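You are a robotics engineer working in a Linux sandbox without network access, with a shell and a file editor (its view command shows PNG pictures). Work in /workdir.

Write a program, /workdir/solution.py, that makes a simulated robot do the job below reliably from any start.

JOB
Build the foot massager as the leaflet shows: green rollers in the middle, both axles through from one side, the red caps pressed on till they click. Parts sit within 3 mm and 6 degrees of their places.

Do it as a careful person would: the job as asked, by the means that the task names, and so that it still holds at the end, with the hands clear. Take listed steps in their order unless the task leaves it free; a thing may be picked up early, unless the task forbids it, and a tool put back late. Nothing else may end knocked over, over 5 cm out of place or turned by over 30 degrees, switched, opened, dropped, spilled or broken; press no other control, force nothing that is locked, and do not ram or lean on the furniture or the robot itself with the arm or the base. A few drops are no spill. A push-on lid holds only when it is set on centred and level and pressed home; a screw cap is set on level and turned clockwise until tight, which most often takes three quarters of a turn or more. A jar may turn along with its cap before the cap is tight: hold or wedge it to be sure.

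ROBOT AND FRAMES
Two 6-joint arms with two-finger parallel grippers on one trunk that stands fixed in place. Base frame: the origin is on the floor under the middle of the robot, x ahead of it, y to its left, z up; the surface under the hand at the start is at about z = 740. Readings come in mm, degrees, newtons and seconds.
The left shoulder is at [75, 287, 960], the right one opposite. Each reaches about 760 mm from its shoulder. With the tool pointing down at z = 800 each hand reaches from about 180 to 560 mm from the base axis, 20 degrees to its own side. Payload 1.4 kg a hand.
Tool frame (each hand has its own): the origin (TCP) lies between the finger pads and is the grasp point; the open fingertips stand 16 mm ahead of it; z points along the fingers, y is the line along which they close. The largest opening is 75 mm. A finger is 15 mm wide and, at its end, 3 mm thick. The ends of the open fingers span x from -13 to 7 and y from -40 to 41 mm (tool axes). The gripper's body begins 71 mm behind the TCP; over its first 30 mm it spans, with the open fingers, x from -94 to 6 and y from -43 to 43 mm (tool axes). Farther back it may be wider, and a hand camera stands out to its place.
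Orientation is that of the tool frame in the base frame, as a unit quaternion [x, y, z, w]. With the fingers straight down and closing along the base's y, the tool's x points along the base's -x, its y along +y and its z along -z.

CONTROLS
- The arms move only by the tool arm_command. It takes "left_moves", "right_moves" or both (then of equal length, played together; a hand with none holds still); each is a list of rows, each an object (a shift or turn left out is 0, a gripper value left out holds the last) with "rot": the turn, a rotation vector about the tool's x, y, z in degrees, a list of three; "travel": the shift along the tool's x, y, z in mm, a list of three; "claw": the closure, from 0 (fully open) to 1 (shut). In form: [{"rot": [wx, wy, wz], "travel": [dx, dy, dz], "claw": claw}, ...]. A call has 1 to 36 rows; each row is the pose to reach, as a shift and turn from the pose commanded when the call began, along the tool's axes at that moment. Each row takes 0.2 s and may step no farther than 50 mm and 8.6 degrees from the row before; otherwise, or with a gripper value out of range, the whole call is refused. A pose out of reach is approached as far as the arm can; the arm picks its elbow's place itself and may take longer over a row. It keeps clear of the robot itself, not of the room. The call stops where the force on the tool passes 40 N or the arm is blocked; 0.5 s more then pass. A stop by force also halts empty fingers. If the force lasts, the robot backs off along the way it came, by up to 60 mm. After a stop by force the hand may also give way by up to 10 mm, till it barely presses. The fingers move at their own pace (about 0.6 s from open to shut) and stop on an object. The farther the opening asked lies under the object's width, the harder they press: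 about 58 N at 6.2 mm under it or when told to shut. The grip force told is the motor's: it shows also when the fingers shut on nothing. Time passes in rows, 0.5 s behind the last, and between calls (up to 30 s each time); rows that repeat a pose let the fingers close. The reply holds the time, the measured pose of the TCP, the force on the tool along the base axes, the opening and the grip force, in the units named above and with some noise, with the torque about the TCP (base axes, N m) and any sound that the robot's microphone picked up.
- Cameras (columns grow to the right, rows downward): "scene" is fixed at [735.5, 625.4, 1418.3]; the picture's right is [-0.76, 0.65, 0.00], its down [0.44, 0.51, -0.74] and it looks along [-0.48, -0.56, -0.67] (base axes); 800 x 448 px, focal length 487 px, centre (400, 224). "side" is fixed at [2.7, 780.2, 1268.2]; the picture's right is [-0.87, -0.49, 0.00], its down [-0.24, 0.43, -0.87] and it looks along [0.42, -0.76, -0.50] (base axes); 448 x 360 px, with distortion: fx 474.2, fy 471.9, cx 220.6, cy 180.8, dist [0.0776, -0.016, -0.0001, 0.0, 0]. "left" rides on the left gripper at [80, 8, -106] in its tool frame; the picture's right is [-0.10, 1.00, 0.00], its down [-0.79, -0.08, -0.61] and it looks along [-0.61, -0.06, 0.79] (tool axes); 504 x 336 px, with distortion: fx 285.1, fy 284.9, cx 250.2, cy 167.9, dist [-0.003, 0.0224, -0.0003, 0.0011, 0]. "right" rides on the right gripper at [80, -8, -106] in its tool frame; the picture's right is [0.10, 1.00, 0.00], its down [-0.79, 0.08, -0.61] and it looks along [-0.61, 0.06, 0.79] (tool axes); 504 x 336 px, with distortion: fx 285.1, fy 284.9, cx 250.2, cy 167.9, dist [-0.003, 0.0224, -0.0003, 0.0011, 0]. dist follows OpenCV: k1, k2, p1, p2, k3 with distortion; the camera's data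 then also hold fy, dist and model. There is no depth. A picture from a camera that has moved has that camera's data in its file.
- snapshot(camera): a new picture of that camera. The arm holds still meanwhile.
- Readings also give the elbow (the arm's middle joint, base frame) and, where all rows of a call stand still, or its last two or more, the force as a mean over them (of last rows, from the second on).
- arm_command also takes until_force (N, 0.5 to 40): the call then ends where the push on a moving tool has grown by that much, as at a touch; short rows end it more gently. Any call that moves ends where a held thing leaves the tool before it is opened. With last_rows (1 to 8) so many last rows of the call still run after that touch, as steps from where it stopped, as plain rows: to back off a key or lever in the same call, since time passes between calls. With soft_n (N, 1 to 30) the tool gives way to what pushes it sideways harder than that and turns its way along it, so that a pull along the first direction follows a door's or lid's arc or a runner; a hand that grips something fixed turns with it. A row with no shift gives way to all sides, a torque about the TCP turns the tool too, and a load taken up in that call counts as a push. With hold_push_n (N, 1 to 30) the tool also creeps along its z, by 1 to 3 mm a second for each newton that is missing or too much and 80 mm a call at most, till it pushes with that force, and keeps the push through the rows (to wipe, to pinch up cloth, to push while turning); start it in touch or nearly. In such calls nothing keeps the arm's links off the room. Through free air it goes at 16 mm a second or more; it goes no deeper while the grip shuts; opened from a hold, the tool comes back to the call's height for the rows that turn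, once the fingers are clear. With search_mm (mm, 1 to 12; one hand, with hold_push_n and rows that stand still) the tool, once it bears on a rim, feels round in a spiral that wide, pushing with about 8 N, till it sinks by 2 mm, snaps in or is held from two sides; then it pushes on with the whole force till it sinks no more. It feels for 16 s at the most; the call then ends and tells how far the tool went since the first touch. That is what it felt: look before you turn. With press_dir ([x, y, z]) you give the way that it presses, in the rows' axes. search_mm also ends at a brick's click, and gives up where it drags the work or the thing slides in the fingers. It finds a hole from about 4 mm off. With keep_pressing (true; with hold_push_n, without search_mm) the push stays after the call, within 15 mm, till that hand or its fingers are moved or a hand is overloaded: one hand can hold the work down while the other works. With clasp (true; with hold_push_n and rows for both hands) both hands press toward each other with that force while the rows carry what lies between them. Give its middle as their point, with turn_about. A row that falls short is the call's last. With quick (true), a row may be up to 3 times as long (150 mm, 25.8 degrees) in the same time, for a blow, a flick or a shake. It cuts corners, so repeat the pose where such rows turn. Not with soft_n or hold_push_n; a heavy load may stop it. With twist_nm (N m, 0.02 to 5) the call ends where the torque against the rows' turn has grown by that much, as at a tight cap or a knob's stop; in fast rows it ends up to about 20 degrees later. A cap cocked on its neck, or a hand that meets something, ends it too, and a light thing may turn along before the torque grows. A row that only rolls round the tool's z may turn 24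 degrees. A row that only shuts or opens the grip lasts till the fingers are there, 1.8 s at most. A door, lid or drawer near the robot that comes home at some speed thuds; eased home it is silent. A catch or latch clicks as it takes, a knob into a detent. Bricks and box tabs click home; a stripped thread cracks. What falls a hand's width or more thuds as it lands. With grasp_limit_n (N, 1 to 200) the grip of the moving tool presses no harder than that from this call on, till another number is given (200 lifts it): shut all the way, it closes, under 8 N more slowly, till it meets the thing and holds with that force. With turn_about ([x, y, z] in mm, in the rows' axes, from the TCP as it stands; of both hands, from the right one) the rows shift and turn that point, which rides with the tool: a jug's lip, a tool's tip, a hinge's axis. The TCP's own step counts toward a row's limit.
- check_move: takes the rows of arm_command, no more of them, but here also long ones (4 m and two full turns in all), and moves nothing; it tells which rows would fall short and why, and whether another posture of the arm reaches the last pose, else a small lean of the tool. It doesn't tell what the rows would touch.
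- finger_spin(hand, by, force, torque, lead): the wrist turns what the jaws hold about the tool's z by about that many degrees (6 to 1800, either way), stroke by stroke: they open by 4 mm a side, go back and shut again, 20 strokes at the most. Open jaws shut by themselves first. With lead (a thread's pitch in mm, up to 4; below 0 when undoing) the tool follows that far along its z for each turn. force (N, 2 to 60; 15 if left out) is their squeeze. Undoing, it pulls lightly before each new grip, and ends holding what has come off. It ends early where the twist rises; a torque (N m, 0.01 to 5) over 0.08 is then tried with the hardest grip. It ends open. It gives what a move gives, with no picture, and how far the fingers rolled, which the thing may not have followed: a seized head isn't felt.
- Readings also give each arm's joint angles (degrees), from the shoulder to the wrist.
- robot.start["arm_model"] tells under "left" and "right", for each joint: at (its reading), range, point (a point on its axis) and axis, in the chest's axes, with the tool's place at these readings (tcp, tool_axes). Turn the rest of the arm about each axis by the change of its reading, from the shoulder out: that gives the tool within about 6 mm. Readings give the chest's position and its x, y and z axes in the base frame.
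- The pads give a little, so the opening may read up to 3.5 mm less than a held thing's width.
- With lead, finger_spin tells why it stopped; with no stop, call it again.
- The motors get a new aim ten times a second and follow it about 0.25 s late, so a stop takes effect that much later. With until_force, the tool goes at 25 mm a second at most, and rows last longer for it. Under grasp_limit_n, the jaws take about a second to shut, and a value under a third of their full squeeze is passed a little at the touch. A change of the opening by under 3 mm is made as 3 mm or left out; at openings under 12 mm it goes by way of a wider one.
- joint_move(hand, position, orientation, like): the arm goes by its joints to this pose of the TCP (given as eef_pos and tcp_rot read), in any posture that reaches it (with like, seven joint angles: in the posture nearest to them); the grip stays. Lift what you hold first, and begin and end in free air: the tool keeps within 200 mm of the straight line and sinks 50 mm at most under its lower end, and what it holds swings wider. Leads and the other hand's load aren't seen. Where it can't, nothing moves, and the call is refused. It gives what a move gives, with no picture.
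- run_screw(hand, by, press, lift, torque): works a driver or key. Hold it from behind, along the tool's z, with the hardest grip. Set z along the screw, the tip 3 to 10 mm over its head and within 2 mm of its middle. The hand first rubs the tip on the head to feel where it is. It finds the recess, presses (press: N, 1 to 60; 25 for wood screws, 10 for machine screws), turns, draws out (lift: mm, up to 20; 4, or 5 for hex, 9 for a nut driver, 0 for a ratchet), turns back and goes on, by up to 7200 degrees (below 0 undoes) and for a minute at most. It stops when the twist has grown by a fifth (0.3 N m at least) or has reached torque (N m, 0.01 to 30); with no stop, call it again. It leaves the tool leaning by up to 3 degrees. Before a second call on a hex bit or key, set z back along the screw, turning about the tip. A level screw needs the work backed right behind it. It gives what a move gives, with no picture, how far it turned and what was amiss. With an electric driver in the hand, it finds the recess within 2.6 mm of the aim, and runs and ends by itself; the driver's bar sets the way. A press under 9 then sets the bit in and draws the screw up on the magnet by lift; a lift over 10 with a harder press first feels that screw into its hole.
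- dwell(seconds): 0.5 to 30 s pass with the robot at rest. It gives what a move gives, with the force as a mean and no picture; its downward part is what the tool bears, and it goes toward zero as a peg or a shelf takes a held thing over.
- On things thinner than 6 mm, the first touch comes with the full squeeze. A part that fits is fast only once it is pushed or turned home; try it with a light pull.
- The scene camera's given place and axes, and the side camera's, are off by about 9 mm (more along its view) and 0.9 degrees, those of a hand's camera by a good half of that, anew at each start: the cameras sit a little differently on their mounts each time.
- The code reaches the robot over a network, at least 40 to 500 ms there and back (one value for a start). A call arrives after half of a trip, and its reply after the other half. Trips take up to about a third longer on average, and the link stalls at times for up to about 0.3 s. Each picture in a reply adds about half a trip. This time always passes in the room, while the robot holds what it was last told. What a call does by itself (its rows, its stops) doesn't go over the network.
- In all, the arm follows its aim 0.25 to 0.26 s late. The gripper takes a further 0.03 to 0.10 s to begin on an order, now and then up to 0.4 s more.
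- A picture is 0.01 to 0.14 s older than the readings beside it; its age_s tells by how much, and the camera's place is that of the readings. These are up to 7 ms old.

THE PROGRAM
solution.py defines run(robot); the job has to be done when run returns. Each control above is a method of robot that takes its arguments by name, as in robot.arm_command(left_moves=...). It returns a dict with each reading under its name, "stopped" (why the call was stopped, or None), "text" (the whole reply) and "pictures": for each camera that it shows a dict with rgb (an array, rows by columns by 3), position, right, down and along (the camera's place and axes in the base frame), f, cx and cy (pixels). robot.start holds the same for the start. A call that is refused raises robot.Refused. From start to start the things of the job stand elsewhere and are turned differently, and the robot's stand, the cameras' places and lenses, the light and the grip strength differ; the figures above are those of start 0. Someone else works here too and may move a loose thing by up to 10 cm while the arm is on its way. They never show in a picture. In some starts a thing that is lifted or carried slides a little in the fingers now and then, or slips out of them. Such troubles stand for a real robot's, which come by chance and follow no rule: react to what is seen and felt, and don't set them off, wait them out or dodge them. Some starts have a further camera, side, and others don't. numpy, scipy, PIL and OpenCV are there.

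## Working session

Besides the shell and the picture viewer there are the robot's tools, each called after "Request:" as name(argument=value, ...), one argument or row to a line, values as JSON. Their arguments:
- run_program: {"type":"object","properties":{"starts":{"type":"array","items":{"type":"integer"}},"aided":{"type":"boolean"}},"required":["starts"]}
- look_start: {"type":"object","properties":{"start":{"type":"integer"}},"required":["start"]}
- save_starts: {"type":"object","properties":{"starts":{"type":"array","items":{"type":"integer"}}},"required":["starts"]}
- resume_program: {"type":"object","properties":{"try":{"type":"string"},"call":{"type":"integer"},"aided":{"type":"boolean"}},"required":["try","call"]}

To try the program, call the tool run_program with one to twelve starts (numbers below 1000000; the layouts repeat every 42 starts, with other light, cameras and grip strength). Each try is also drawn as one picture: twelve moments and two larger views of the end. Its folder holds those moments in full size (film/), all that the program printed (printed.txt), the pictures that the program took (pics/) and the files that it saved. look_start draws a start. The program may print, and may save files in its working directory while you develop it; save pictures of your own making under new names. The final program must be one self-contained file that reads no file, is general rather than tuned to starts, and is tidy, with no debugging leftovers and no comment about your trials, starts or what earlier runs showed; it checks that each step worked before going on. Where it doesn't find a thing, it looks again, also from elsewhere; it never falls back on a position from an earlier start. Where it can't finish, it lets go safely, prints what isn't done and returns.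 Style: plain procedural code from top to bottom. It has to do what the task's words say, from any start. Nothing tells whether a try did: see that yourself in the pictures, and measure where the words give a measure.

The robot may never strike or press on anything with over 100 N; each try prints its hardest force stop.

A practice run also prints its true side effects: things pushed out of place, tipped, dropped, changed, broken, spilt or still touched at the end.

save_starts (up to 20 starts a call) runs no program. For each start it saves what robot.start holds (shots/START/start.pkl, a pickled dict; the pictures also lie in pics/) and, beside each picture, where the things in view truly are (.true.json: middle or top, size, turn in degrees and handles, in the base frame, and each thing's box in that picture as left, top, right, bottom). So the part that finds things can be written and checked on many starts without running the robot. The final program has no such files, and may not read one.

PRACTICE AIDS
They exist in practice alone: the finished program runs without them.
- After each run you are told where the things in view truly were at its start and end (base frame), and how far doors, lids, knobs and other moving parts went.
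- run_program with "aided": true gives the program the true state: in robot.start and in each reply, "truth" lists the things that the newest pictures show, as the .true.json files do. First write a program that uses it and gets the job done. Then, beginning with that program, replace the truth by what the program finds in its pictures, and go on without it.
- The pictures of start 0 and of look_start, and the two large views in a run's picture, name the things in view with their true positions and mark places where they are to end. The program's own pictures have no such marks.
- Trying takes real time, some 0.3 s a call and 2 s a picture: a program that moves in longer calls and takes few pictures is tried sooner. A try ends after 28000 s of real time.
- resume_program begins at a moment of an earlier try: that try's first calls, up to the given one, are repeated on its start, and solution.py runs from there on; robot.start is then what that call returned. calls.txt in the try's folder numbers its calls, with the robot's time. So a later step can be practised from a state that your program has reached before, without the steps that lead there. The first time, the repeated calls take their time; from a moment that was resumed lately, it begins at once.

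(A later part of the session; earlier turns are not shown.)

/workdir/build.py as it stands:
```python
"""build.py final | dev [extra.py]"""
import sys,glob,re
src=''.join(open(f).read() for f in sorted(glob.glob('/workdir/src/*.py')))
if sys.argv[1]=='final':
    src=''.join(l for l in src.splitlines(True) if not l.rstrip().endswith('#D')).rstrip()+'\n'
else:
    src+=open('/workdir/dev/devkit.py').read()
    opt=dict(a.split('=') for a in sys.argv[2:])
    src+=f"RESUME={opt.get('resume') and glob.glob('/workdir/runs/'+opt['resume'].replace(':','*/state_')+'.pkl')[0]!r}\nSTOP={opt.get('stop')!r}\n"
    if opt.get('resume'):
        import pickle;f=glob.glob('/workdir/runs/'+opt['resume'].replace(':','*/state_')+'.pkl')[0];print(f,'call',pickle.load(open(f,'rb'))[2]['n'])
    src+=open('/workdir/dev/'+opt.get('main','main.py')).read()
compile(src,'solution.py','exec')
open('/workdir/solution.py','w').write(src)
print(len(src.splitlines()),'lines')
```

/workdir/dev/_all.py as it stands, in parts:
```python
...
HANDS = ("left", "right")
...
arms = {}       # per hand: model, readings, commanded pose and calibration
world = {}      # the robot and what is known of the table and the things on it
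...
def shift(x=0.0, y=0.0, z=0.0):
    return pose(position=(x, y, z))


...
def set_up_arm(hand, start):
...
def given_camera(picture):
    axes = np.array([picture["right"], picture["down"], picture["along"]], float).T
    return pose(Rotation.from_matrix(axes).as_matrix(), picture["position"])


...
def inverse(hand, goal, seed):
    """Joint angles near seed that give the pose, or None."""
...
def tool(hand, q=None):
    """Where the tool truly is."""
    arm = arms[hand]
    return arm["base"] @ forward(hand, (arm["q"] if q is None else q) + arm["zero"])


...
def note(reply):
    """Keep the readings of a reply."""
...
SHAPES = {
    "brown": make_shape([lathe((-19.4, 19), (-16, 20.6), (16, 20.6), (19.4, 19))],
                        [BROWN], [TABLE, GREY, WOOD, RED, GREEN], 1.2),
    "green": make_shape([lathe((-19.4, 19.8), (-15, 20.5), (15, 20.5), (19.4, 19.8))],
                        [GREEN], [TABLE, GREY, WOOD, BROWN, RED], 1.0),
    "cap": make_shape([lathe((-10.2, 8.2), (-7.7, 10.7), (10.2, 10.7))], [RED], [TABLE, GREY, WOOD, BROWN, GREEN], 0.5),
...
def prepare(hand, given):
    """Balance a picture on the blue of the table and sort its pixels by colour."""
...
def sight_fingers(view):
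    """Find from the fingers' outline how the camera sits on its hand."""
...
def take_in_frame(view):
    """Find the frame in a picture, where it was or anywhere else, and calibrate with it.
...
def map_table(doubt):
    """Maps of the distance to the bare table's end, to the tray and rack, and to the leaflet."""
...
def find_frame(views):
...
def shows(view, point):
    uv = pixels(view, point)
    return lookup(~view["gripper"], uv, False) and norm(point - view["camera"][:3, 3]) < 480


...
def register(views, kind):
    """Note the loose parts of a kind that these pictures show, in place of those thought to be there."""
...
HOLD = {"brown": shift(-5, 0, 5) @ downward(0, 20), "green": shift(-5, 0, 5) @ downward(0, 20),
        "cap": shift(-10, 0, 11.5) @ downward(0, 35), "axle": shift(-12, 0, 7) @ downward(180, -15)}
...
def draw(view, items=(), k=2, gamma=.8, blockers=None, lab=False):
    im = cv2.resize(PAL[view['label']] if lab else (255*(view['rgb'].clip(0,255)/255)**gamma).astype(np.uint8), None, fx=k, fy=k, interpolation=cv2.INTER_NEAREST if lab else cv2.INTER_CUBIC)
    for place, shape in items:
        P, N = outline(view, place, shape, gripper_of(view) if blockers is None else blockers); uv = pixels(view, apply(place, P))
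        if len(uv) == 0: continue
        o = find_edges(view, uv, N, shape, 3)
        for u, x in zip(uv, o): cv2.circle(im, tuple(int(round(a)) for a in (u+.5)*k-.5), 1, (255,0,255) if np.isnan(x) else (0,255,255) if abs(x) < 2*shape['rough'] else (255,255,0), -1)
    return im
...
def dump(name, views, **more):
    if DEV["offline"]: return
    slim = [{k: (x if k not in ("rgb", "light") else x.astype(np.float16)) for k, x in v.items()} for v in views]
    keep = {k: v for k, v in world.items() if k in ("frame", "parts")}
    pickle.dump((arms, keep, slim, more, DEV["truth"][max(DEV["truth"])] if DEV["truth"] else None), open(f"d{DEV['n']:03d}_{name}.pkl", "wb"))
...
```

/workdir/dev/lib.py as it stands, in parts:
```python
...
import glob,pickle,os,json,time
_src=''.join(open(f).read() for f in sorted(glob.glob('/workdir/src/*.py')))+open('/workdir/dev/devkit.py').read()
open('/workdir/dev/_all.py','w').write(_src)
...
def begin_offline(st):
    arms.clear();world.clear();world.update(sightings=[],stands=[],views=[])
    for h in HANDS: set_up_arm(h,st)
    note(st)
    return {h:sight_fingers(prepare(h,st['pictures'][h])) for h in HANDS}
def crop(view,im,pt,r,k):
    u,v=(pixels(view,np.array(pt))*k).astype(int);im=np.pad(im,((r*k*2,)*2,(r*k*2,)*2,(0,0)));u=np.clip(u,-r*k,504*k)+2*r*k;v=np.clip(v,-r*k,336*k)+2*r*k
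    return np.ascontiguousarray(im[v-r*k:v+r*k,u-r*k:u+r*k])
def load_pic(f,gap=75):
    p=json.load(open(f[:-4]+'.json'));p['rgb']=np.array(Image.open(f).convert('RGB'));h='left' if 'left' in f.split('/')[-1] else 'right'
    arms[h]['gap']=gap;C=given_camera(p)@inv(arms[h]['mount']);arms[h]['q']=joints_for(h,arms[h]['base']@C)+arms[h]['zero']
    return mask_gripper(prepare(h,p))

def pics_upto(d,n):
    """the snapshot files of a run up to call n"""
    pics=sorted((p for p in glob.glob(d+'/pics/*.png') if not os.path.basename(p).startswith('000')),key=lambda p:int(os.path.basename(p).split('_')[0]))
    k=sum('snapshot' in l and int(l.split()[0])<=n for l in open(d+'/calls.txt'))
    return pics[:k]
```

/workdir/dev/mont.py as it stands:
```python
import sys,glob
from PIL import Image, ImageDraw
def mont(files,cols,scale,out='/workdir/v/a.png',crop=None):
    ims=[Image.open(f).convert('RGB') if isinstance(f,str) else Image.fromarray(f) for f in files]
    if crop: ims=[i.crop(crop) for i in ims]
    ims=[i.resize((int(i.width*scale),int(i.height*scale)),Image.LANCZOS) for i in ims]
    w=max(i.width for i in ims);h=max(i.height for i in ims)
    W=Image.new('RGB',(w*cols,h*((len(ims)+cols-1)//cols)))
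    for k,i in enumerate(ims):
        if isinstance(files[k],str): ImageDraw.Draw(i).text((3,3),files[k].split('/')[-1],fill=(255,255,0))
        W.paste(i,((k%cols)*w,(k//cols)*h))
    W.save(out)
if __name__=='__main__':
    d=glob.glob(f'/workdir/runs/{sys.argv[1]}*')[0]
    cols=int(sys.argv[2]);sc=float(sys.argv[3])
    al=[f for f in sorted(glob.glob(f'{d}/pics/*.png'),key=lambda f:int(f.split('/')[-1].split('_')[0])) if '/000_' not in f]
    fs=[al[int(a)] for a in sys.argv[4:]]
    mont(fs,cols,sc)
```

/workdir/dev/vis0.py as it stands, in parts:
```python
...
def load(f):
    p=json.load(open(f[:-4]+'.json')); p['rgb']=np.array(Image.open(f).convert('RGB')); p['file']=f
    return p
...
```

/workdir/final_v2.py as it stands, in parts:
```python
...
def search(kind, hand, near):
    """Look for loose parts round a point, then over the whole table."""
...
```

View /workdir/v/m191.png

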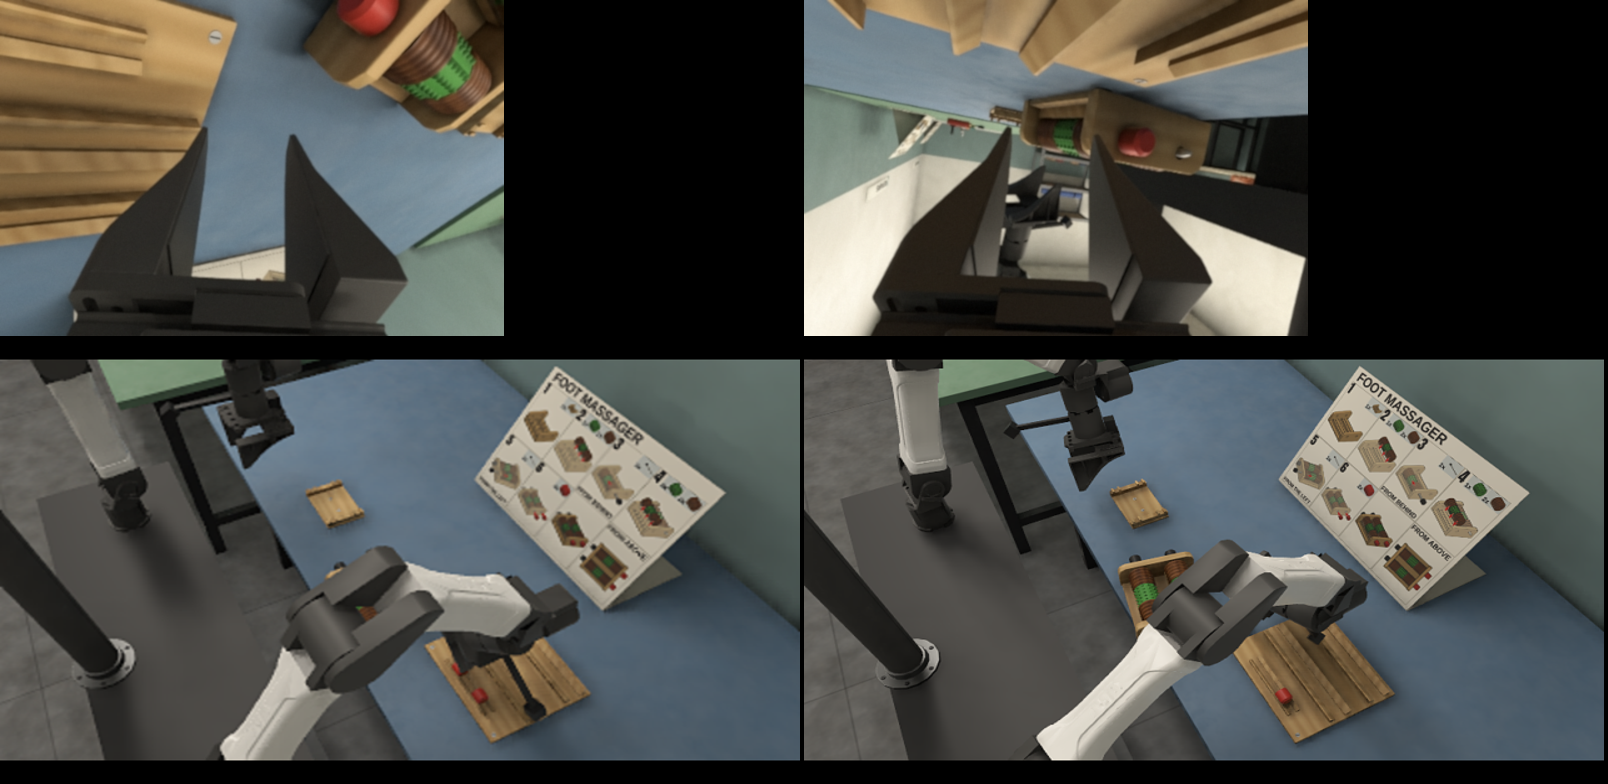

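```bash
cd /workdir && cat > solution.py <<'E'
def run(robot):
    print(robot.start["text"])
E
echo ok
```

```text
ok
```

Request:
resume_program(
  try="050_start191",
  call=623,
)

```text
start 191: the program ran to its end; ended at 909 s after 0 calls; force stops 0; side effects: none; picture: runs/051_start191/film.png
truly, at the start (base frame, mm): massager frame middle [528.0, -15.0, 767.0], turned 88.0 degrees; ribbed roller middle [576.0, -170.0, 772.0], turned 65.0 degrees; studded roller middle [576.0, -310.0, 772.0], turned -96.0 degrees; ribbed roller middle [501.0, -240.0, 772.0], turned -145.0 degrees; ribbed roller middle [501.0, -310.0, 772.0], turned -158.0 degrees; studded roller middle [501.0, -170.0, 772.0], turned -12.0 degrees; ribbed roller middle [576.0, -240.0, 772.0], turned -96.0 degrees; steel axle middle [404.0, 271.0, 760.0], turned 0.0 degrees; steel axle middle [458.0, 271.0, 760.0], turned 0.0 degrees; axle cap middle [441.0, -211.0, 761.0], turned 90.0 degrees; axle cap middle [441.0, -271.0, 761.0], turned 90.0 degrees
truly, at the end (base frame, mm): massager frame middle [367.0, 5.0, 767.0], turned 79.0 degrees; ribbed roller middle [407.0, 37.0, 774.0], turned 169.0 degrees; studded roller middle [334.0, 11.0, 774.0], turned -11.0 degrees; ribbed roller middle [392.0, -41.0, 774.0], turned -11.0 degrees; ribbed roller middle [327.0, -27.0, 774.0], turned -11.0 degrees; studded roller middle [399.0, -3.0, 774.0], turned 169.0 degrees; ribbed roller middle [342.0, 50.0, 774.0], turned -11.0 degrees; steel axle middle [336.0, 18.0, 775.0], turned -11.0 degrees; steel axle middle [400.0, 1.0, 775.0], turned -11.0 degrees; axle cap middle [383.0, -87.0, 775.0], turned 169.0 degrees; axle cap middle [441.0, -271.0, 761.0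], turned 90.0 degrees; leaflet middle [830.0, -2.0, 873.0], turned -89.0 degrees
t: 909.0
left_eef_pos: [328.5, 293.5, 860.8]
left_tcp_rot: [0.156, 0.976, -0.141, 0.053]
left_force: [2.8, -0.7, -0.9]
left_wrist_torque: [0.01, -0.02, -0.02]
left_finger_gap: 75.0
left_finger_force: 0.1
left_joint angles: [-5.6, 12.3, 0.0, 119.4, 46.5, 72.8, -23.5]
left_elbow: [136.0, 307.2, 1218.0]
right_eef_pos: [467.5, -66.8, 815.1]
right_tcp_rot: [0.731, -0.399, -0.399, -0.383]
right_force: [-1.3, -0.8, 0.9]
right_wrist_torque: [-0.07, 0.0, 0.0]
right_finger_gap: 40.0
right_finger_force: 0.1
right_joint angles: [12.8, 56.1, 0.0, 75.0, 60.1, 23.3, -117.4]
right_elbow: [293.1, -247.1, 1107.0]
right hand out of reach, approached as far as the arm can: row 3 (row 3: joint 6 at its end (1 is at the shoulder); short by 8.0 mm and 2.0 degrees)
right joints allow a turn about the tool's z of: [240.0, 0.0]
chest position: [0.1, 0.0, 960.1]
chest axes: [[1.0, 0.0, 0.0], [0.0, 1.0, 0.0], [0.0, 0.0, 1.0]]
```

```bash
cd /workdir && python3 build.py dev stop=studied && python3 - <<'E'
import pickle
d=pickle.load(open('/workdir/shots/23/start.pkl','rb'))
print(d['arm_model']['right']['range'])
E
```

```text
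2407 lines
[[-148.0, 173.0], [-88.0, 118.0], [0.0, 0.0], [2.0, 175.0], [-88.0, 88.0], [2.0, 178.0], [-118.0, 118.0]]
```

Request:
run_program(
  starts=[191,182],
)

```text
start 191: the program ran to its end; ended at 105 s after 54 calls; force stops 0; side effects: none; picture: runs/052_start191/film.png
truly, at the start (base frame, mm): massager frame middle [528.0, -15.0, 767.0], turned 88.0 degrees; ribbed roller middle [576.0, -170.0, 772.0], turned 65.0 degrees; studded roller middle [576.0, -310.0, 772.0], turned -96.0 degrees; ribbed roller middle [501.0, -240.0, 772.0], turned -145.0 degrees; ribbed roller middle [501.0, -310.0, 772.0], turned -158.0 degrees; studded roller middle [501.0, -170.0, 772.0], turned -12.0 degrees; ribbed roller middle [576.0, -240.0, 772.0], turned -96.0 degrees; steel axle middle [404.0, 271.0, 760.0], turned 0.0 degrees; steel axle middle [458.0, 271.0, 760.0], turned 0.0 degrees; axle cap middle [441.0, -211.0, 761.0], turned 90.0 degrees; axle cap middle [441.0, -271.0, 761.0], turned 90.0 degrees
truly, at the end (base frame, mm): massager frame middle [528.0, -15.0, 767.0], turned 88.0 degrees; ribbed roller middle [576.0, -170.0, 772.0], turned 65.0 degrees; studded roller middle [576.0, -310.0, 772.0], turned -96.0 degrees; ribbed roller middle [501.0, -240.0, 772.0], turned -145.0 degrees; ribbed roller middle [501.0, -310.0, 772.0], turned -158.0 degrees; studded roller middle [501.0, -170.0, 772.0], turned -12.0 degrees; ribbed roller middle [576.0, -240.0, 772.0], turned -96.0 degrees; steel axle middle [404.0, 271.0, 760.0], turned 0.0 degrees; steel axle middle [458.0, 271.0, 760.0], turned 0.0 degrees; axle cap middle [441.0, -211.0, 761.0], turned 90.0 degrees; axle cap middle [441.0, -271.0, 761.0], turned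 90.0 degrees

start 182: the program ran to its end; ended at 123 s after 54 calls; force stops 0; side effects: none; picture: runs/052_start182/film.png
truly, at the start (base frame, mm): massager frame middle [480.0, 1.0, 767.0], turned 72.0 degrees; ribbed roller middle [576.0, -220.0, 772.0], turned 65.0 degrees; studded roller middle [576.0, -360.0, 772.0], turned -96.0 degrees; ribbed roller middle [501.0, -290.0, 772.0], turned -145.0 degrees; ribbed roller middle [501.0, -360.0, 772.0], turned -158.0 degrees; studded roller middle [501.0, -220.0, 772.0], turned -12.0 degrees; ribbed roller middle [576.0, -290.0, 772.0], turned -96.0 degrees; steel axle middle [404.0, 221.0, 760.0], turned 0.0 degrees; steel axle middle [458.0, 221.0, 760.0], turned 0.0 degrees; axle cap middle [441.0, -261.0, 761.0], turned 90.0 degrees; axle cap middle [438.0, -363.0, 759.0], turned -80.0 degrees
truly, at the end (base frame, mm): massager frame middle [480.0, 1.0, 767.0], turned 72.0 degrees; ribbed roller middle [576.0, -220.0, 772.0], turned 65.0 degrees; studded roller middle [576.0, -360.0, 772.0], turned -96.0 degrees; ribbed roller middle [501.0, -290.0, 772.0], turned -145.0 degrees; ribbed roller middle [501.0, -360.0, 772.0], turned -158.0 degrees; studded roller middle [501.0, -220.0, 772.0], turned -12.0 degrees; ribbed roller middle [576.0, -290.0, 772.0], turned -96.0 degrees; steel axle middle [404.0, 221.0, 760.0], turned 0.0 degrees; steel axle middle [458.0, 221.0, 760.0], turned 0.0 degrees; axle cap middle [441.0, -261.0, 761.0], turned 90.0 degrees; axle cap middle [438.0, -363.0, 759.0], turned -80.0 degrees
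```

```bash
cd /workdir && cp final_v2.py solution.py; grep -h "identify\|parts" runs/052_start191/log.txt | cut -c1-600; echo; grep -h "identify\|parts" runs/052_start182/log.txt | cut -c1-600
```

```text
[49 90s]    identify brown [ 572. -164.  769.] 6 152 0.94 3 [ 574.8 -167.1  769. ] [-0.3 10.  -0.2]
[49 90s]    identify brown [ 496. -312.  769.] 4 138 1.00 3 [ 499.8 -311.3  761.2] [ 1.2  9.8 -1.3]
[49 90s]    identify brown [ 576. -236.  769.] 5 131 0.91 3 [ 573.  -236.9  769.5] [-0.3 10.   0.4]
[49 90s]    identify brown [ 496. -240.  769.] 5 131 0.96 3 [ 492.7 -239.   774.5] [-0.5 10.   0.7]
[49 90s]    identify brown [ 592. -268.  769.] 4 14 0.30 0 [ 592. -268.  769.] [-5.   8.7  0. ]
[49 90s]    identify green [ 496. -168.  769.] 2 115 1.00 2 [ 497.1 -166.5  772.4] [ 0.1 10.  -0. ]
[49 90s]    identify green [ 572. -312.  769.] 3 122 0.98 3 [ 566.5 -308.7  773.6] [ 0.5 10.  -0.5]
[49 90s]    identify green [ 600. -336.  769.] 2 0 0.00 0 [ 600. -336.  769.] [10.  0.  0.]
[49 90s]    identify green [ 512. -200.  769.] 5 30 0.51 0 [ 514.6 -189.6  763.9] [10.  -0.9 -0.3]
[49 90s]    identify cap [ 436. -208.  758.] 4 76 1.00 3 [ 436.2 -208.4  757.2] [-0.2 10.   0.1]
[49 90s]    identify cap [ 436. -268.  758.] 3 68 0.95 3 [ 435.6 -268.4  757.3] [ 0.  10.   0.3]
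[49 90s]    identify cap [ 444. -284.  758.] 3 31 0.44 0 [ 442.7 -273.2  753.8] [ 8.7  4.9 -0.2]
[49 90s]    identify cap [ 444. -224.  758.] 3 7 0.26 0 [ 444. -224.  758.] [-5.   8.7  0. ]
[49 90s]    identify axle [444. 360. 758.] 4 332 0.91 3 [447.4 350.8 757.1] [  0.1 -10.   -0. ]
[49 90s]    identify axle [388. 356. 758.] 4 297 0.98 3 [391.9 350.5 756.4] [  0.1 -10.   -0.1]
[49 90s] parts [('brown', array([ 574.8, -167.1,  769. ]), 92), ('brown', array([ 499.8, -311.3,  761.2]), 83), ('brown', array([ 573. , -236.9,  769.5]), 92), ('brown', array([ 492.7, -239. ,  774.5]), 93), ('green', array([ 497.1, -166.5,  772.4]), 89), ('green', array([ 566.5, -308.7,  773.6]), 87), ('cap', array([ 436.2, -208.4,  757.2]), 91), ('cap', array([ 435.6, -268.4,  757.3]), 90), ('axle', array([447.4, 350.8, 757.1]), -90), ('axle', array([391.9, 350.5, 756.4]), -89)]

[49 106s]    identify brown [ 588. -224.  769.] 4 136 0.95 3 [ 585.6 -225.8  771.3] [-0.5 10.   0.6]
[49 106s]    identify brown [ 512. -372.  769.] 2 94 0.96 2 [ 513.4 -369.8  765.8] [-0.  10.  -0.3]
[49 106s]    identify brown [ 592. -300.  769.] 3 109 0.93 3 [ 586.3 -297.1  769.9] [-0.1 10.   0. ]
[49 106s]    identify brown [ 508. -300.  769.] 4 149 0.97 3 [ 511.7 -295.9  769.6] [-0.1 10.   0.2]
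[49 106s]    identify brown [ 588. -260.  769.] 4 19 0.33 0 [ 588. -260.  769.] [ 0. 10.  0.]
[49 106s]    identify brown [ 572. -192.  769.] 5 15 0.26 0 [ 572. -192.  794.] [ 5.  -5.   7.1]
[49 106s]    identify green [ 512. -224.  769.] 7 162 1.00 3 [ 510.5 -225.2  770. ] [-0.2 10.   0.5]
[49 106s]    identify green [ 588. -368.  769.] 2 70 1.00 2 [ 585.5 -370.3  768.5] [ 3.9  8.8 -2.7]
[49 106s]    identify green [ 528. -256.  769.] 6 0 0.00 0 [ 528. -256.  769.] [10.  0.  0.]
[49 106s]    identify green [ 556. -352.  769.] 2 64 0.88 2 [ 568.1 -362.   789.6] [7.4 0.2 6.7]
[49 106s]    identify green [ 496. -192.  769.] 6 49 0.83 1 [ 492.1 -205.9  797.8] [-6.4 -0.6  7.7]
[49 106s]    identify cap [ 452. -264.  758.] 3 72 1.00 3 [ 450.4 -264.7  758.5] [ 0.  10.  -0.1]
[49 106s]    identify cap [ 448. -368.  758.] 2 43 0.98 2 [ 446.6 -368.8  755.7] [-1.   9.9 -0.3]
[49 106s]    identify cap [ 440. -352.  758.] 2 32 0.72 2 [ 440.7 -366.7  765.7] [-4.1  5.5  7.3]
[49 106s]    identify cap [ 444. -248.  758.] 3 22 0.76 1 [ 436.5 -247.4  778.8] [-3.5  7.3  5.8]
[49 106s]    identify cap [ 452. -284.  758.] 3 5 0.18 0 [ 452. -284.  758.] [5.  8.7 0. ]
[49 106s]    identify axle [416. 304. 758.] 3 299 0.96 3 [415.3 295.3 756.2] [ -0.1 -10.   -0.1]
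[49 106s]    identify axle [468. 304. 758.] 3 243 0.95 3 [470.4 294.6 755.6] [ -0.1 -10.    0. ]
[49 106s] parts [('brown', array([ 585.6, -225.8,  771.3]), 93), ('brown', array([ 513.4, -369.8,  765.8]), 90), ('brown', array([ 586.3, -297.1,  769.9]), 91), ('brown', array([ 511.7, -295.9,  769.6]), 90), ('green', array([ 510.5, -225.2,  770. ]), 91), ('green', array([ 585.5, -370.3,  768.5]), 66), ('cap', array([ 450.4, -264.7,  758.5]), 90), ('cap', array([ 446.6, -368.8,  755.7]), 96), ('axle', array([415.3, 295.3, 756.2]), -91), ('axle', array([470.4, 294.6, 755.6]), -91)]
```

View /workdir/runs/050_start182/film.png

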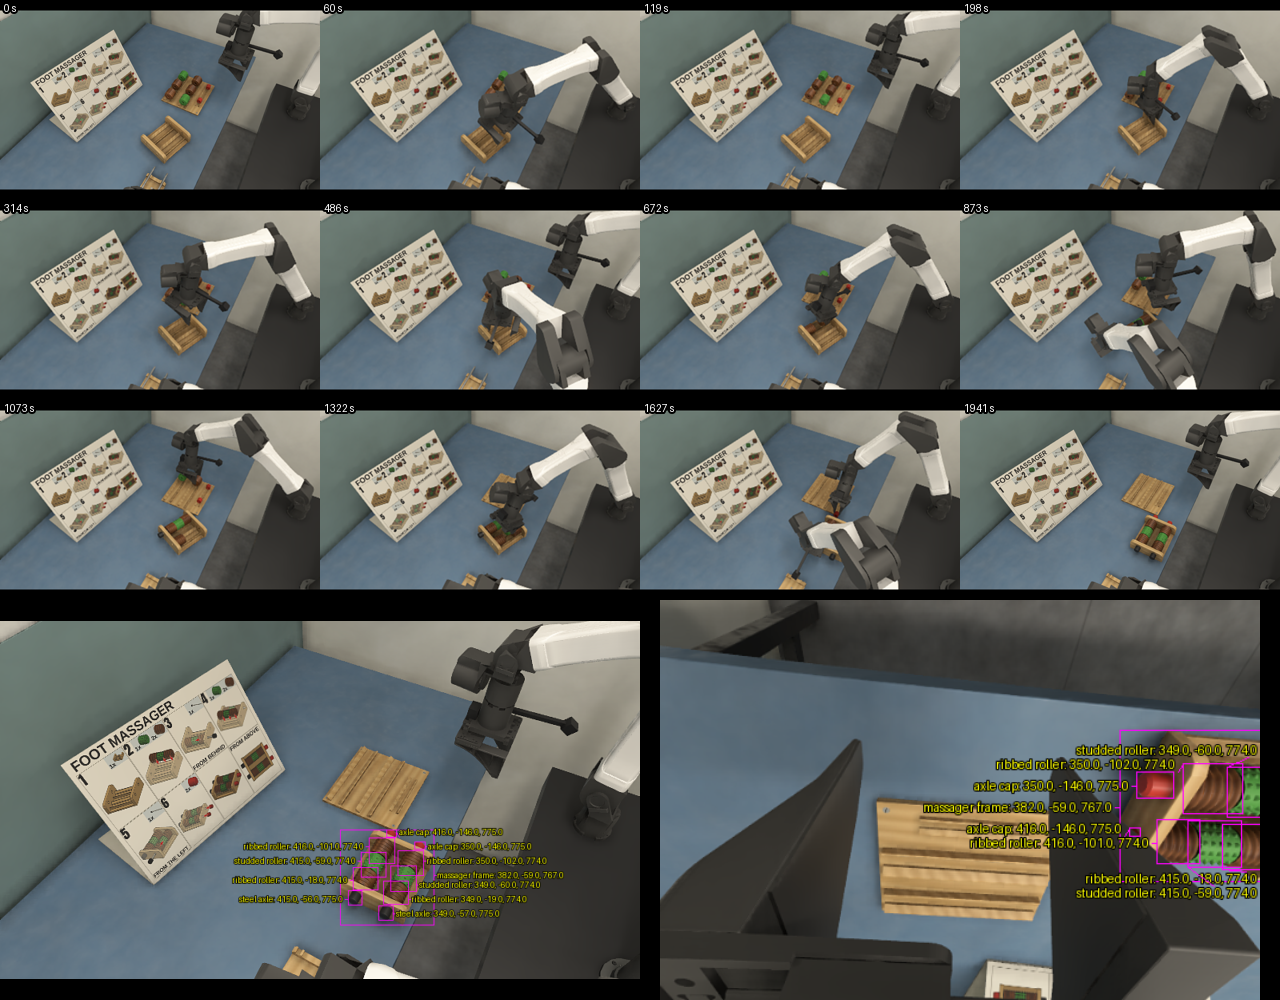

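```bash
cd /workdir && cat > /tmp/r1.py <<'E'
import sys; sys.path.insert(0,'/workdir/dev')
from lib import *
import lib
def replay(d,layout,verbose=True):
    st=pickle.load(open(f'/workdir/shots/{layout}/start.pkl','rb'))
    arms.clear();world.clear();world.update(frame=np.eye(4),sightings=[],stands=[],views=[],parts=[],sounds=[],failures=0)
    for h in HANDS: set_up_arm(h,st)
    note(st)
    for h in HANDS: sight_fingers(prepare(h,st['pictures'][h]))
    pics=pics_upto(d,9999)
    hands=['left' if 'left' in os.path.basename(p) else 'right' for p in pics]
    return pics,hands
if __name__=='__main__':
    d=sys.argv[1]; pics,hands=replay(d,sys.argv[2])
    print([os.path.basename(p) for p in pics[:30]])
    n=int(sys.argv[3])
    world['views']=[load_pic(p) for p in pics[:n]]
    find_frame(world['views']); map_table(25)
    for p in pics[n:int(sys.argv[4])]:
        v=load_pic(p); world['views'].append(v); take_in_frame(v)
    map_table(0)
    for k in SHAPES: register(world['views'],k)
    for p in world['parts']: print(p['kind'],p['place'][:3,3],p['place'][:3,0])
    pickle.dump((arms,world),open('/tmp/r1.pkl','wb'))
E
ls shots | tr '\n' ' '; ls runs/050_start191/pics | grep png | sort -n | head -30 | tr '\n' ' '
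```

```text
0 1 10 11 12 13 14 15 16 17 18 19 2 20 21 22 23 24 25 26 27 28 29 3 30 31 32 33 34 35 36 37 38 39 4 40 41 42 43 44 5 6 7 8 9 000_left.png 000_right.png 000_scene.png 000_side.png 004_left.png 006_left.png 009_left.png 011_left.png 013_left.png 016_left.png 019_right.png 022_right.png 025_right.png 027_right.png 029_right.png 032_right.png 035_right.png 037_right.png 040_right.png 042_right.png 045_right.png 052_left.png 054_left.png 057_left.png 059_left.png 062_left.png 065_left.png 084_left.png 087_left.png 090_left.png 
```

Request:
save_starts(
  starts=[191,182],
)

```text
shots/191: start.pkl, pics/000_scene.true.json, pics/000_right.true.json, pics/000_left.true.json, pics/000_side.true.json
shots/182: start.pkl, pics/000_scene.true.json, pics/000_right.true.json, pics/000_left.true.json, pics/000_side.true.json
```

```bash
cd /workdir && python3 /tmp/r1.py runs/050_start191 191 12 22 2>&1 | cut -c1-220
```

```text
['004_left.png', '006_left.png', '009_left.png', '011_left.png', '013_left.png', '016_left.png', '019_right.png', '022_right.png', '025_right.png', '027_right.png', '029_right.png', '032_right.png', '035_right.png', '037
[0 0s] spotted 156.01 [536.46 -13.13 745.32]
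[0 0s] frame seen right 167 0.99 [-0.09 -0.62  0.9   0.11 -0.13 -0.35]
[0 0s] frame seen right 167 0.86 [ 2.12  1.45  1.59 -0.73 -0.09 -0.12]
[0 0s] frame seen right 178 0.99 [-2.57 -2.3   0.36  0.06 -0.03 -0.07]
[0 0s] frame seen right 186 1.00 [ 0.08 -0.92 -0.73 -0.12 -0.34 -0.12]
[0 0s] frame seen right 135 1.00 [ 0.75 -0.57  0.66  0.05  0.39  0.14]
[0 0s] frame seen left 146 0.85 [-32.17 -16.49  12.29  -3.57   0.07  -5.59]
[0 0s] frame seen left 170 0.87 [ 0.93 -1.25 -0.43  0.18  0.16  0.15]
[0 0s] frame seen left 160 0.86 [-2.49  0.15  1.65  0.14  0.49 -0.21]
[0 0s] frame seen left 199 0.96 [-1.05  1.55  0.95 -0.31  0.19 -0.04]
[0 0s] frame seen left 175 1.00 [ 0.81 -1.48  0.53  0.12  0.25  0.28]
[0 0s]    identify brown [ 568. -164.  769.] 6 147 0.92 3 [ 571.51 -166.16  769.27] [-0.29 10.   -0.02]
[0 0s]    identify brown [ 492. -308.  769.] 4 140 0.99 3 [ 491.68 -307.63  770.25] [ 0.33  9.99 -0.31]
[0 0s]    identify brown [ 572. -236.  769.] 5 134 0.94 3 [ 570.32 -235.45  768.06] [-0.04  9.99  0.52]
[0 0s]    identify brown [ 488. -236.  769.] 5 129 0.95 3 [ 488.33 -237.91  775.04] [-0.44  9.95  0.91]
[0 0s]    identify brown [ 588. -268.  769.] 4 10 0.22 0 [ 588. -268.  769.] [-5.    8.66  0.  ]
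[0 0s]    identify green [ 492. -164.  769.] 2 113 1.00 2 [ 495.1  -167.62  771.04] [-0.04 10.    0.07]
[0 0s]    identify green [ 568. -312.  769.] 3 121 0.98 3 [ 560.92 -304.87  775.42] [-0.25  9.99  0.35]
[0 0s]    identify green [ 596. -336.  769.] 2 0 0.00 0 [ 596. -336.  769.] [10.  0.  0.]
[0 0s]    identify cap [ 432. -208.  758.] 4 71 0.95 3 [ 432.64 -208.4   757.88] [-0.11  9.99  0.35]
[0 0s]    identify cap [ 432. -268.  758.] 3 66 0.92 3 [ 429.66 -267.04  759.96] [ 0.06 10.    0.3 ]
[0 0s]    identify cap [ 440. -284.  758.] 3 29 1.00 1 [ 441.21 -275.5   752.22] [-0.15 10.    0.03]
[0 0s]    identify cap [ 440. -224.  758.] 3 15 0.56 1 [ 439.67 -213.54  754.58] [ 8.86  4.63 -0.12]
[0 0s]    identify axle [440. 360. 758.] 3 251 0.95 3 [439.96 351.26 756.72] [ 0.29 -9.99 -0.19]
[0 0s]    identify axle [380. 356. 758.] 4 295 0.96 3 [385.21 350.39 757.87] [  0.22 -10.    -0.16]
brown [ 571.51 -166.16  769.27] [-0.03  1.    0.  ]
brown [ 491.68 -307.63  770.25] [0.03 1.   0.  ]
brown [ 570.32 -235.45  768.06] [-0.  1.  0.]
brown [ 488.33 -237.91  775.04] [-0.04  1.    0.  ]
green [ 495.1  -167.62  771.04] [-0.  1.  0.]
green [ 560.92 -304.87  775.42] [-0.03  1.    0.  ]
cap [ 432.64 -208.4   757.88] [-0.01  1.    0.  ]
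cap [ 429.66 -267.04  759.96] [0.01 1.   0.  ]
axle [439.96 351.26 756.72] [ 0.03 -1.   -0.02]
axle [385.21 350.39 757.87] [ 0.02 -1.   -0.02]
```

```bash
cd /workdir && cat > /tmp/r2.py <<'E'
import sys; sys.path.insert(0,'/workdir/dev')
from lib import *
A,W=pickle.load(open('/tmp/r1.pkl','rb')); arms.update(A); world.update(W)
p=json.load(open('runs/050_start191/pics/676_right.json'))
C=given_camera(p)@inv(arms['right']['mount'])
q=inverse('right',C,np.array([12.8,56.1,75,60.1,23.3,-117.4]))
print(q)
T=tool('right',q); P=T@inv(HOLD['cap'])@shift(z=-60); print(P)
pics=pics_upto('runs/050_start191',9999)
for f in pics[-22:]:
    j=json.load(open(f[:-4]+'.json')); print(os.path.basename(f),j['position'],j['along'])
ims=[]
for v in world['views']:
    if shows(v,P[:3,3]): ims.append(crop(v,draw(v,[(P,SHAPES['cap'])],k=3),P[:3,3],50,3))
print(len(ims))
Image.fromarray(np.vstack([np.hstack((ims+[ims[0]*0]*5)[i:i+5]) for i in range(0,len(ims),5)])).save('v/f191.png')
E
python3 /tmp/r2.py
```

```text
[   5.47   50.07   85.32   53.03   36.42 -108.55]
[[  -0.27   -0.96    0.01  456.67]
 [   0.89   -0.25   -0.38 -116.02]
 [   0.37   -0.09    0.92  733.42]
 [   0.      0.      0.      1.  ]]
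553_right.png [346.2, -128.4, 1044.8] [0.3976, 0.5049, -0.7661]
557_right.png [346.1, -128.1, 1045.1] [0.3977, 0.5049, -0.766]
562_right.png [285.8, 60.6, 993.3] [0.7944, -0.2129, -0.569]
577_right.png [297.4, -88.9, 1024.8] [0.459, 0.4646, -0.7573]
581_left.png [443.0, 20.6, 1068.6] [-0.3683, -0.2623, -0.8919]
583_left.png [397.8, 160.6, 972.9] [-0.0883, -0.8205, -0.5649]
585_left.png [287.8, 76.0, 1034.5] [0.4205, -0.5465, -0.7242]
588_left.png [197.5, -30.1, 969.9] [0.8413, -0.0846, -0.534]
590_left.png [327.6, -78.5, 1062.0] [0.423, 0.2641, -0.8668]
593_right.png [333.4, 61.5, 1063.9] [0.3768, -0.3449, -0.8597]
595_right.png [198.7, 11.9, 971.8] [0.8472, -0.0094, -0.5312]
597_right.png [283.5, -103.8, 1043.6] [0.4658, 0.4644, -0.7532]
599_right.png [390.0, -196.3, 980.2] [-0.0282, 0.7945, -0.6066]
601_right.png [449.1, -57.4, 1078.4] [-0.3387, 0.2541, -0.9059]
605_right.png [334.8, -207.7, 938.5] [0.6969, 0.0564, -0.7149]
608_right.png [457.7, -342.4, 876.5] [-0.0877, 0.9337, -0.347]
621_right.png [433.7, -257.1, 865.5] [-0.0564, 0.9396, -0.3375]
623_left.png [218.8, 4.3, 938.3] [0.6964, -0.5572, -0.4524]
625_left.png [447.7, 60.6, 987.5] [-0.2484, -0.7036, -0.6658]
627_left.png [440.2, 225.5, 871.8] [-0.0878, -0.9504, -0.2984]
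674_right.png [366.5, -206.4, 891.5] [0.649, 0.5061, -0.5681]
676_right.png [513.0, -276.5, 791.6] [-0.3415, 0.9397, 0.0169]
11
```

View /workdir/v/f191.png

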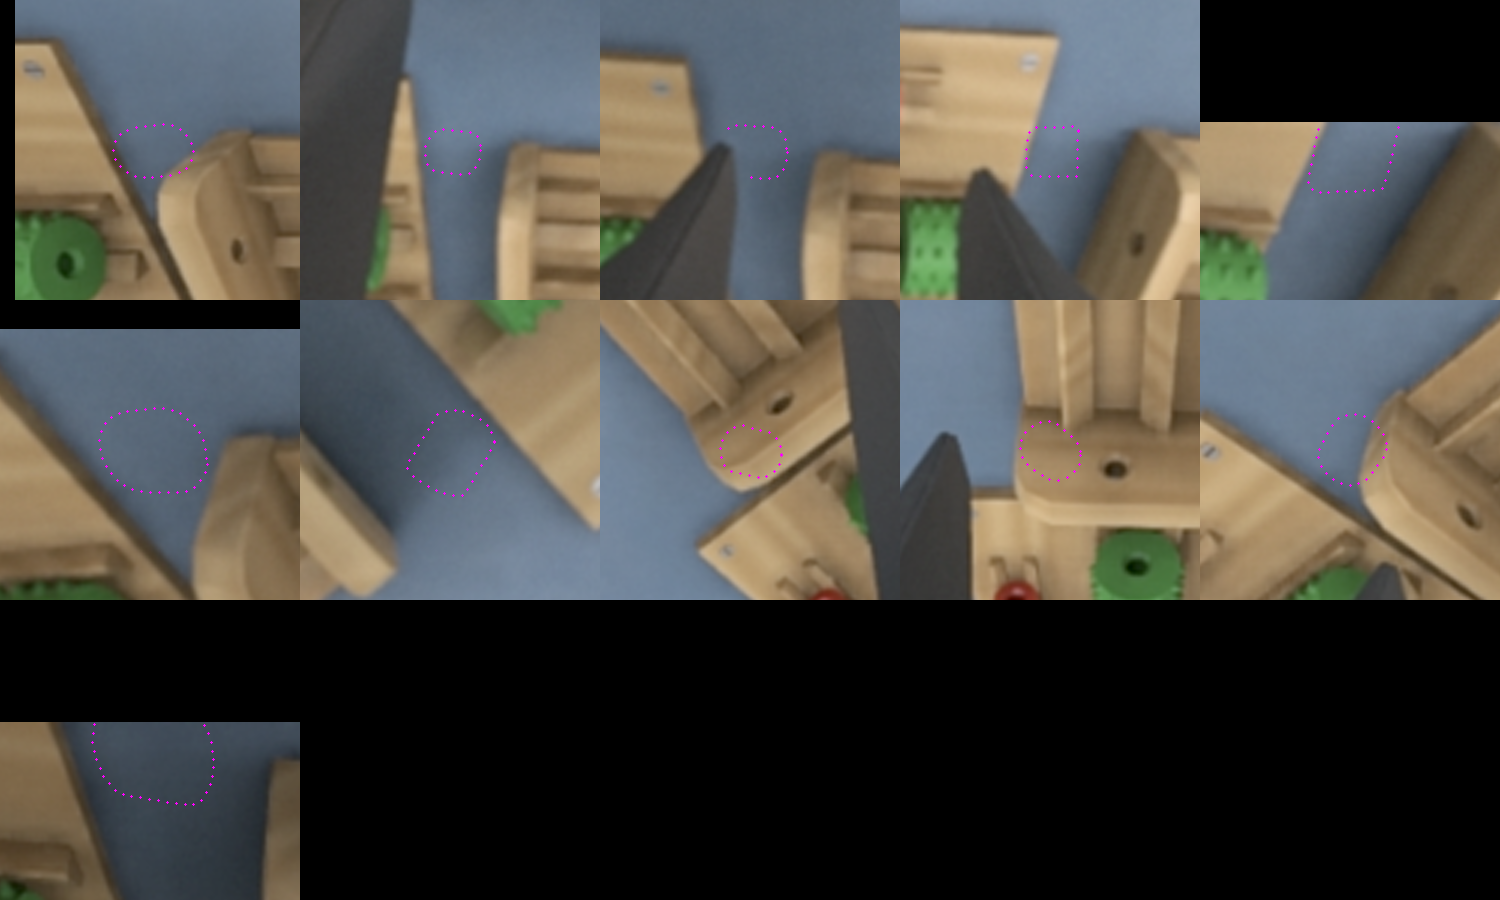

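```bash
cd /workdir && cat > solution.py <<'E'
def run(robot):
    print(robot.start["stopped"])
    print(robot.start["text"])
    r = robot.arm_command(left_moves=[{}] * 3, right_moves=[{}] * 3)
    print(r["stopped"])
    print(r["text"])
E
sed -n 585,618p runs/050_start191/calls.txt | tr '\n' ';'
```

```text
585 851.4 s arm_command;586 852.4 s arm_command;587 853.4 s arm_command;588 854.3 s arm_command;589 855.3 s arm_command;590 856.3 s arm_command;591 857.3 s arm_command;592 858.3 s arm_command;593 859.2 s arm_command;594 860.2 s arm_command;595 861.2 s arm_command;596 862.2 s arm_command;597 863.2 s arm_command;598 864.2 s arm_command;599 865.1 s arm_command;600 866.1 s arm_command;601 867.1 s arm_command;602 868.1 s arm_command;603 869.1 s arm_command;604 870.1 s arm_command;605 871.0 s arm_command;606 872.0 s arm_command;607 873.0 s arm_command;608 874.0 s arm_command;609 875.0 s arm_command;610 875.8 s arm_command;611 879.0 s arm_command;612 879.9 s arm_command;613 880.9 s arm_command;614 883.3 s arm_command;615 884.1 s arm_command;616 886.5 s arm_command;617 892.3 s arm_command;618 893.2 s arm_command;
```

Request:
resume_program(
  try="050_start191",
  call=610,
)

```text
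start 191: the program ran to its end; ended at 877 s after 1 calls; force stops 0; side effects: fr axle1 is still touched; fr cap0 is still touched; picture: runs/054_start191/film.png
truly, at the start (base frame, mm): massager frame middle [528.0, -15.0, 767.0], turned 88.0 degrees; ribbed roller middle [576.0, -170.0, 772.0], turned 65.0 degrees; studded roller middle [576.0, -310.0, 772.0], turned -96.0 degrees; ribbed roller middle [501.0, -240.0, 772.0], turned -145.0 degrees; ribbed roller middle [501.0, -310.0, 772.0], turned -158.0 degrees; studded roller middle [501.0, -170.0, 772.0], turned -12.0 degrees; ribbed roller middle [576.0, -240.0, 772.0], turned -96.0 degrees; steel axle middle [404.0, 271.0, 760.0], turned 0.0 degrees; steel axle middle [458.0, 271.0, 760.0], turned 0.0 degrees; axle cap middle [441.0, -211.0, 761.0], turned 90.0 degrees; axle cap middle [441.0, -271.0, 761.0], turned 90.0 degrees
truly, at the end (base frame, mm): massager frame middle [391.0, -12.0, 767.0], turned 90.0 degrees; ribbed roller middle [424.0, 23.0, 774.0], turned 179.0 degrees; studded roller middle [358.0, -15.0, 774.0], turned 0.0 degrees; ribbed roller middle [424.0, -55.0, 774.0], turned 179.0 degrees; ribbed roller middle [358.0, -54.0, 774.0], turned 0.0 degrees; studded roller middle [424.0, -16.0, 774.0], turned 179.0 degrees; ribbed roller middle [358.0, 24.0, 774.0], turned 0.0 degrees; steel axle middle [358.0, -7.0, 775.0], turned 0.0 degrees; steel axle middle [424.0, -10.0, 775.0], turned 0.0 degrees; axle cap middle [423.0, -99.0, 776.0], turned -71.0 degrees; axle cap middle [441.0, -271.0, 761.0], turned 90.0 degrees; leaflet middle [830.0, -2.0, 873.0], turned -89.0 degrees
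None
t: 875.8
left_eef_pos: [426.3, 64.1, 788.1]
left_tcp_rot: [0.709, 0.636, -0.185, 0.242]
left_force: [1.3, 21.5, 2.5]
left_wrist_torque: [-0.15, 0.02, 0.26]
left_finger_gap: 20.7
left_finger_force: 57.3
left_joint angles: [26.4, 35.1, 0.0, 107.3, 17.4, 60.1, -64.4]
left_elbow: [214.0, 224.2, 1176.0]
right_eef_pos: [425.0, -92.3, 787.2]
right_tcp_rot: [0.693, -0.665, -0.181, -0.213]
right_force: [-1.9, -31.0, 7.3]
right_wrist_torque: [0.3, -0.08, 0.07]
right_finger_gap: 21.0
right_finger_force: 57.4
right_joint angles: [23.6, 34.7, 0.0, 106.9, 22.3, 61.5, -64.7]
right_elbow: [216.1, -232.1, 1177.0]
right hand out of reach, approached as far as the arm can: row 1 (row 1: the arm would meet the other arm; short by 7.0 mm and 1.0 degrees)
left joints allow a turn about the tool's z of: [50.0, -190.0]
right joints allow a turn about the tool's z of: [190.0, -50.0]
chest position: [-0.0, -0.2, 960.1]
chest axes: [[1.0, 0.0, 0.0001], [0.0, 1.0, 0.0002], [-0.0001, -0.0002, 1.0]]
None
t: 877.0
left_eef_pos: [426.4, 63.6, 788.2]
left_tcp_rot: [0.709, 0.635, -0.185, 0.243]
left_force: [1.7, 20.2, 2.1]
left_mean force: [1.83, 20.43, 2.07]
left_wrist_torque: [-0.19, -0.07, 0.37]
left_finger_gap: 20.7
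left_finger_force: 57.1
left_joint angles: [26.5, 35.1, 0.0, 107.3, 17.3, 60.1, -64.4]
left_elbow: [214.0, 222.9, 1176.1]
right_eef_pos: [425.1, -92.1, 787.4]
right_tcp_rot: [0.693, -0.665, -0.181, -0.213]
right_force: [-1.2, -29.7, 7.7]
right_mean force: [-1.9, -30.14, 7.27]
right_wrist_torque: [0.34, -0.19, 0.02]
right_finger_gap: 21.0
right_finger_force: 56.8
right_joint angles: [23.6, 34.7, 0.0, 106.9, 22.3, 61.5, -64.6]
right_elbow: [216.1, -232.1, 1177.0]
left joints allow a turn about the tool's z of: [50.0, -190.0]
right joints allow a turn about the tool's z of: [190.0, -50.0]
chest position: [-0.0, -0.2, 960.1]
chest axes: [[1.0, 0.0, 0.0001], [0.0, 1.0, 0.0002], [-0.0001, -0.0002, 1.0]]
heard: snap
```

```bash
cd /workdir && cp final_v2.py solution.py && python3 - <<'E'
import glob,re,collections
rows=[]
for f in sorted(glob.glob('runs/0[2-4][0-9]*/log.txt')):
    last=None;out=[];snap=False
    for l in open(f):
        m=re.search(r'\] squeeze (\d+) (\w+)',l)
        if m: last=(int(m[1]),m[2][0])
        if 'snap' in l and 'TEXT' in l: snap=True
        if '] eased' in l and last: out.append(f"{last[0]}{'' if last[1]=='T' else '!'}{'s' if snap else '-'}"); last=None; snap=False
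    if out: rows.append((f.split('/')[1],out))
for r in rows[-70:]: print(r[0],' '.join(r[1]),end=' | ')
print()
c=collections.Counter(int(re.match(r'\d+',o)[0]) for _,out in rows for o in out if o.endswith('s'))
print(sorted(c.items()))
E
grep -h "HALT" runs/0[2-4]*/log.txt | sed 's/^\[[^]]*\] //' | sed 's/[0-9.]\+/N/g' | cut -c1-200 | sort | uniq -c | sort -rn | head -20
```

```text
037_start14 18s 16s | 038_start11 22s 22s | 038_start21 26s 22s | 038_start28 22s 26s | 038_start37 26s 22s | 039_start10 34!- 28!- 4!- 18s | 039_start15 20s 24s | 039_start23 20s 22s | 039_start4 18s 30s | 039_start5 20s | 039_start6 24s 26s | 039_start8 24s 32s | 039_start9 34- 34s 22s | 040_start10 26s 20s | 040_start12 24s 22s | 040_start13 24s 26s | 040_start17 22s 40s | 040_start19 28s | 040_start24 30s 36s | 040_start37 22s 20s | 041_start16 26s 16s | 041_start17 22s 38s | 041_start19 26s 32s | 041_start22 26s 22s | 041_start29 18s 22s | 041_start31 20s 32s | 041_start32 22s 22s | 041_start34 28s 18s | 041_start35 26s 22s | 041_start36 24s 28s | 041_start5 20s 28s | 042_start26 40s 24s | 042_start38 26s 30s | 042_start39 26s 22s | 042_start40 28s 22s | 042_start41 24s 24s | 042_start42 26s 28s | 042_start43 28s 22s | 042_start44 24s 32s | 042_start49 20s 26s | 042_start56 20s 26s | 042_start60 20s 28s | 044_start136 28s 24s | 044_start90 20s 26s | 044_start92 20s 26s | 044_start94 22s 26s | 047_start17 20s 40s | 047_start23 18s 20s | 047_start35 28s 22s | 047_start5 22s 36s | 047_start94 20s 24s | 048_start10 24s 22s | 048_start11 24s 22s | 048_start13 18s 24s | 048_start22 22s 28s | 048_start32 30s 26s | 048_start34 30s 20s | 048_start8 22s 28s | 048_start9 34s 24s | 
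[(16, 2), (18, 7), (20, 16), (22, 26), (24, 16), (26, 19), (28, 12), (30, 5), (32, 4), (34, 2), (36, 2), (38, 1), (40, 3)]
     10 HALT stopped in row N (right hand): the held thing left the tool; the commanded pose is now the measured one []
      8 HALT stopped in row N (right hand): the arm was blocked; the commanded pose is now the measured one []
      4 HALT stopped in row N (left hand): the arm was blocked (hand on something outside); the commanded pose is now the measured one []
      4 HALT None ['left hand out of reach, approached as far as the arm can: row N (row N: the arm would meet the other arm; short by N mm and N degrees)']
      3 HALT None ['right hand out of reach, approached as far as the arm can: row N (row N: the arm would meet the other arm; short by N mm and N degrees)']
      2 HALT stopped in row N (right hand): the force on the tool passed its limit at N N (the readings are from after the stop); the commanded pose is now the measured one []
      2 HALT None ["left hand out of reach, approached as far as the arm can: row N (row N: the arm would meet the robot's body; short by N mm and N degrees)"]
      1 HALT stopped in row N (right hand): the arm was blocked (hand on something outside); the commanded pose is now the measured one []
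      1 HALT stopped in row N (left hand): the arm was blocked (hand on something outside); the commanded pose is now the measured one ['left hand out of reach, approached as far as the arm can: row N (row N:
```

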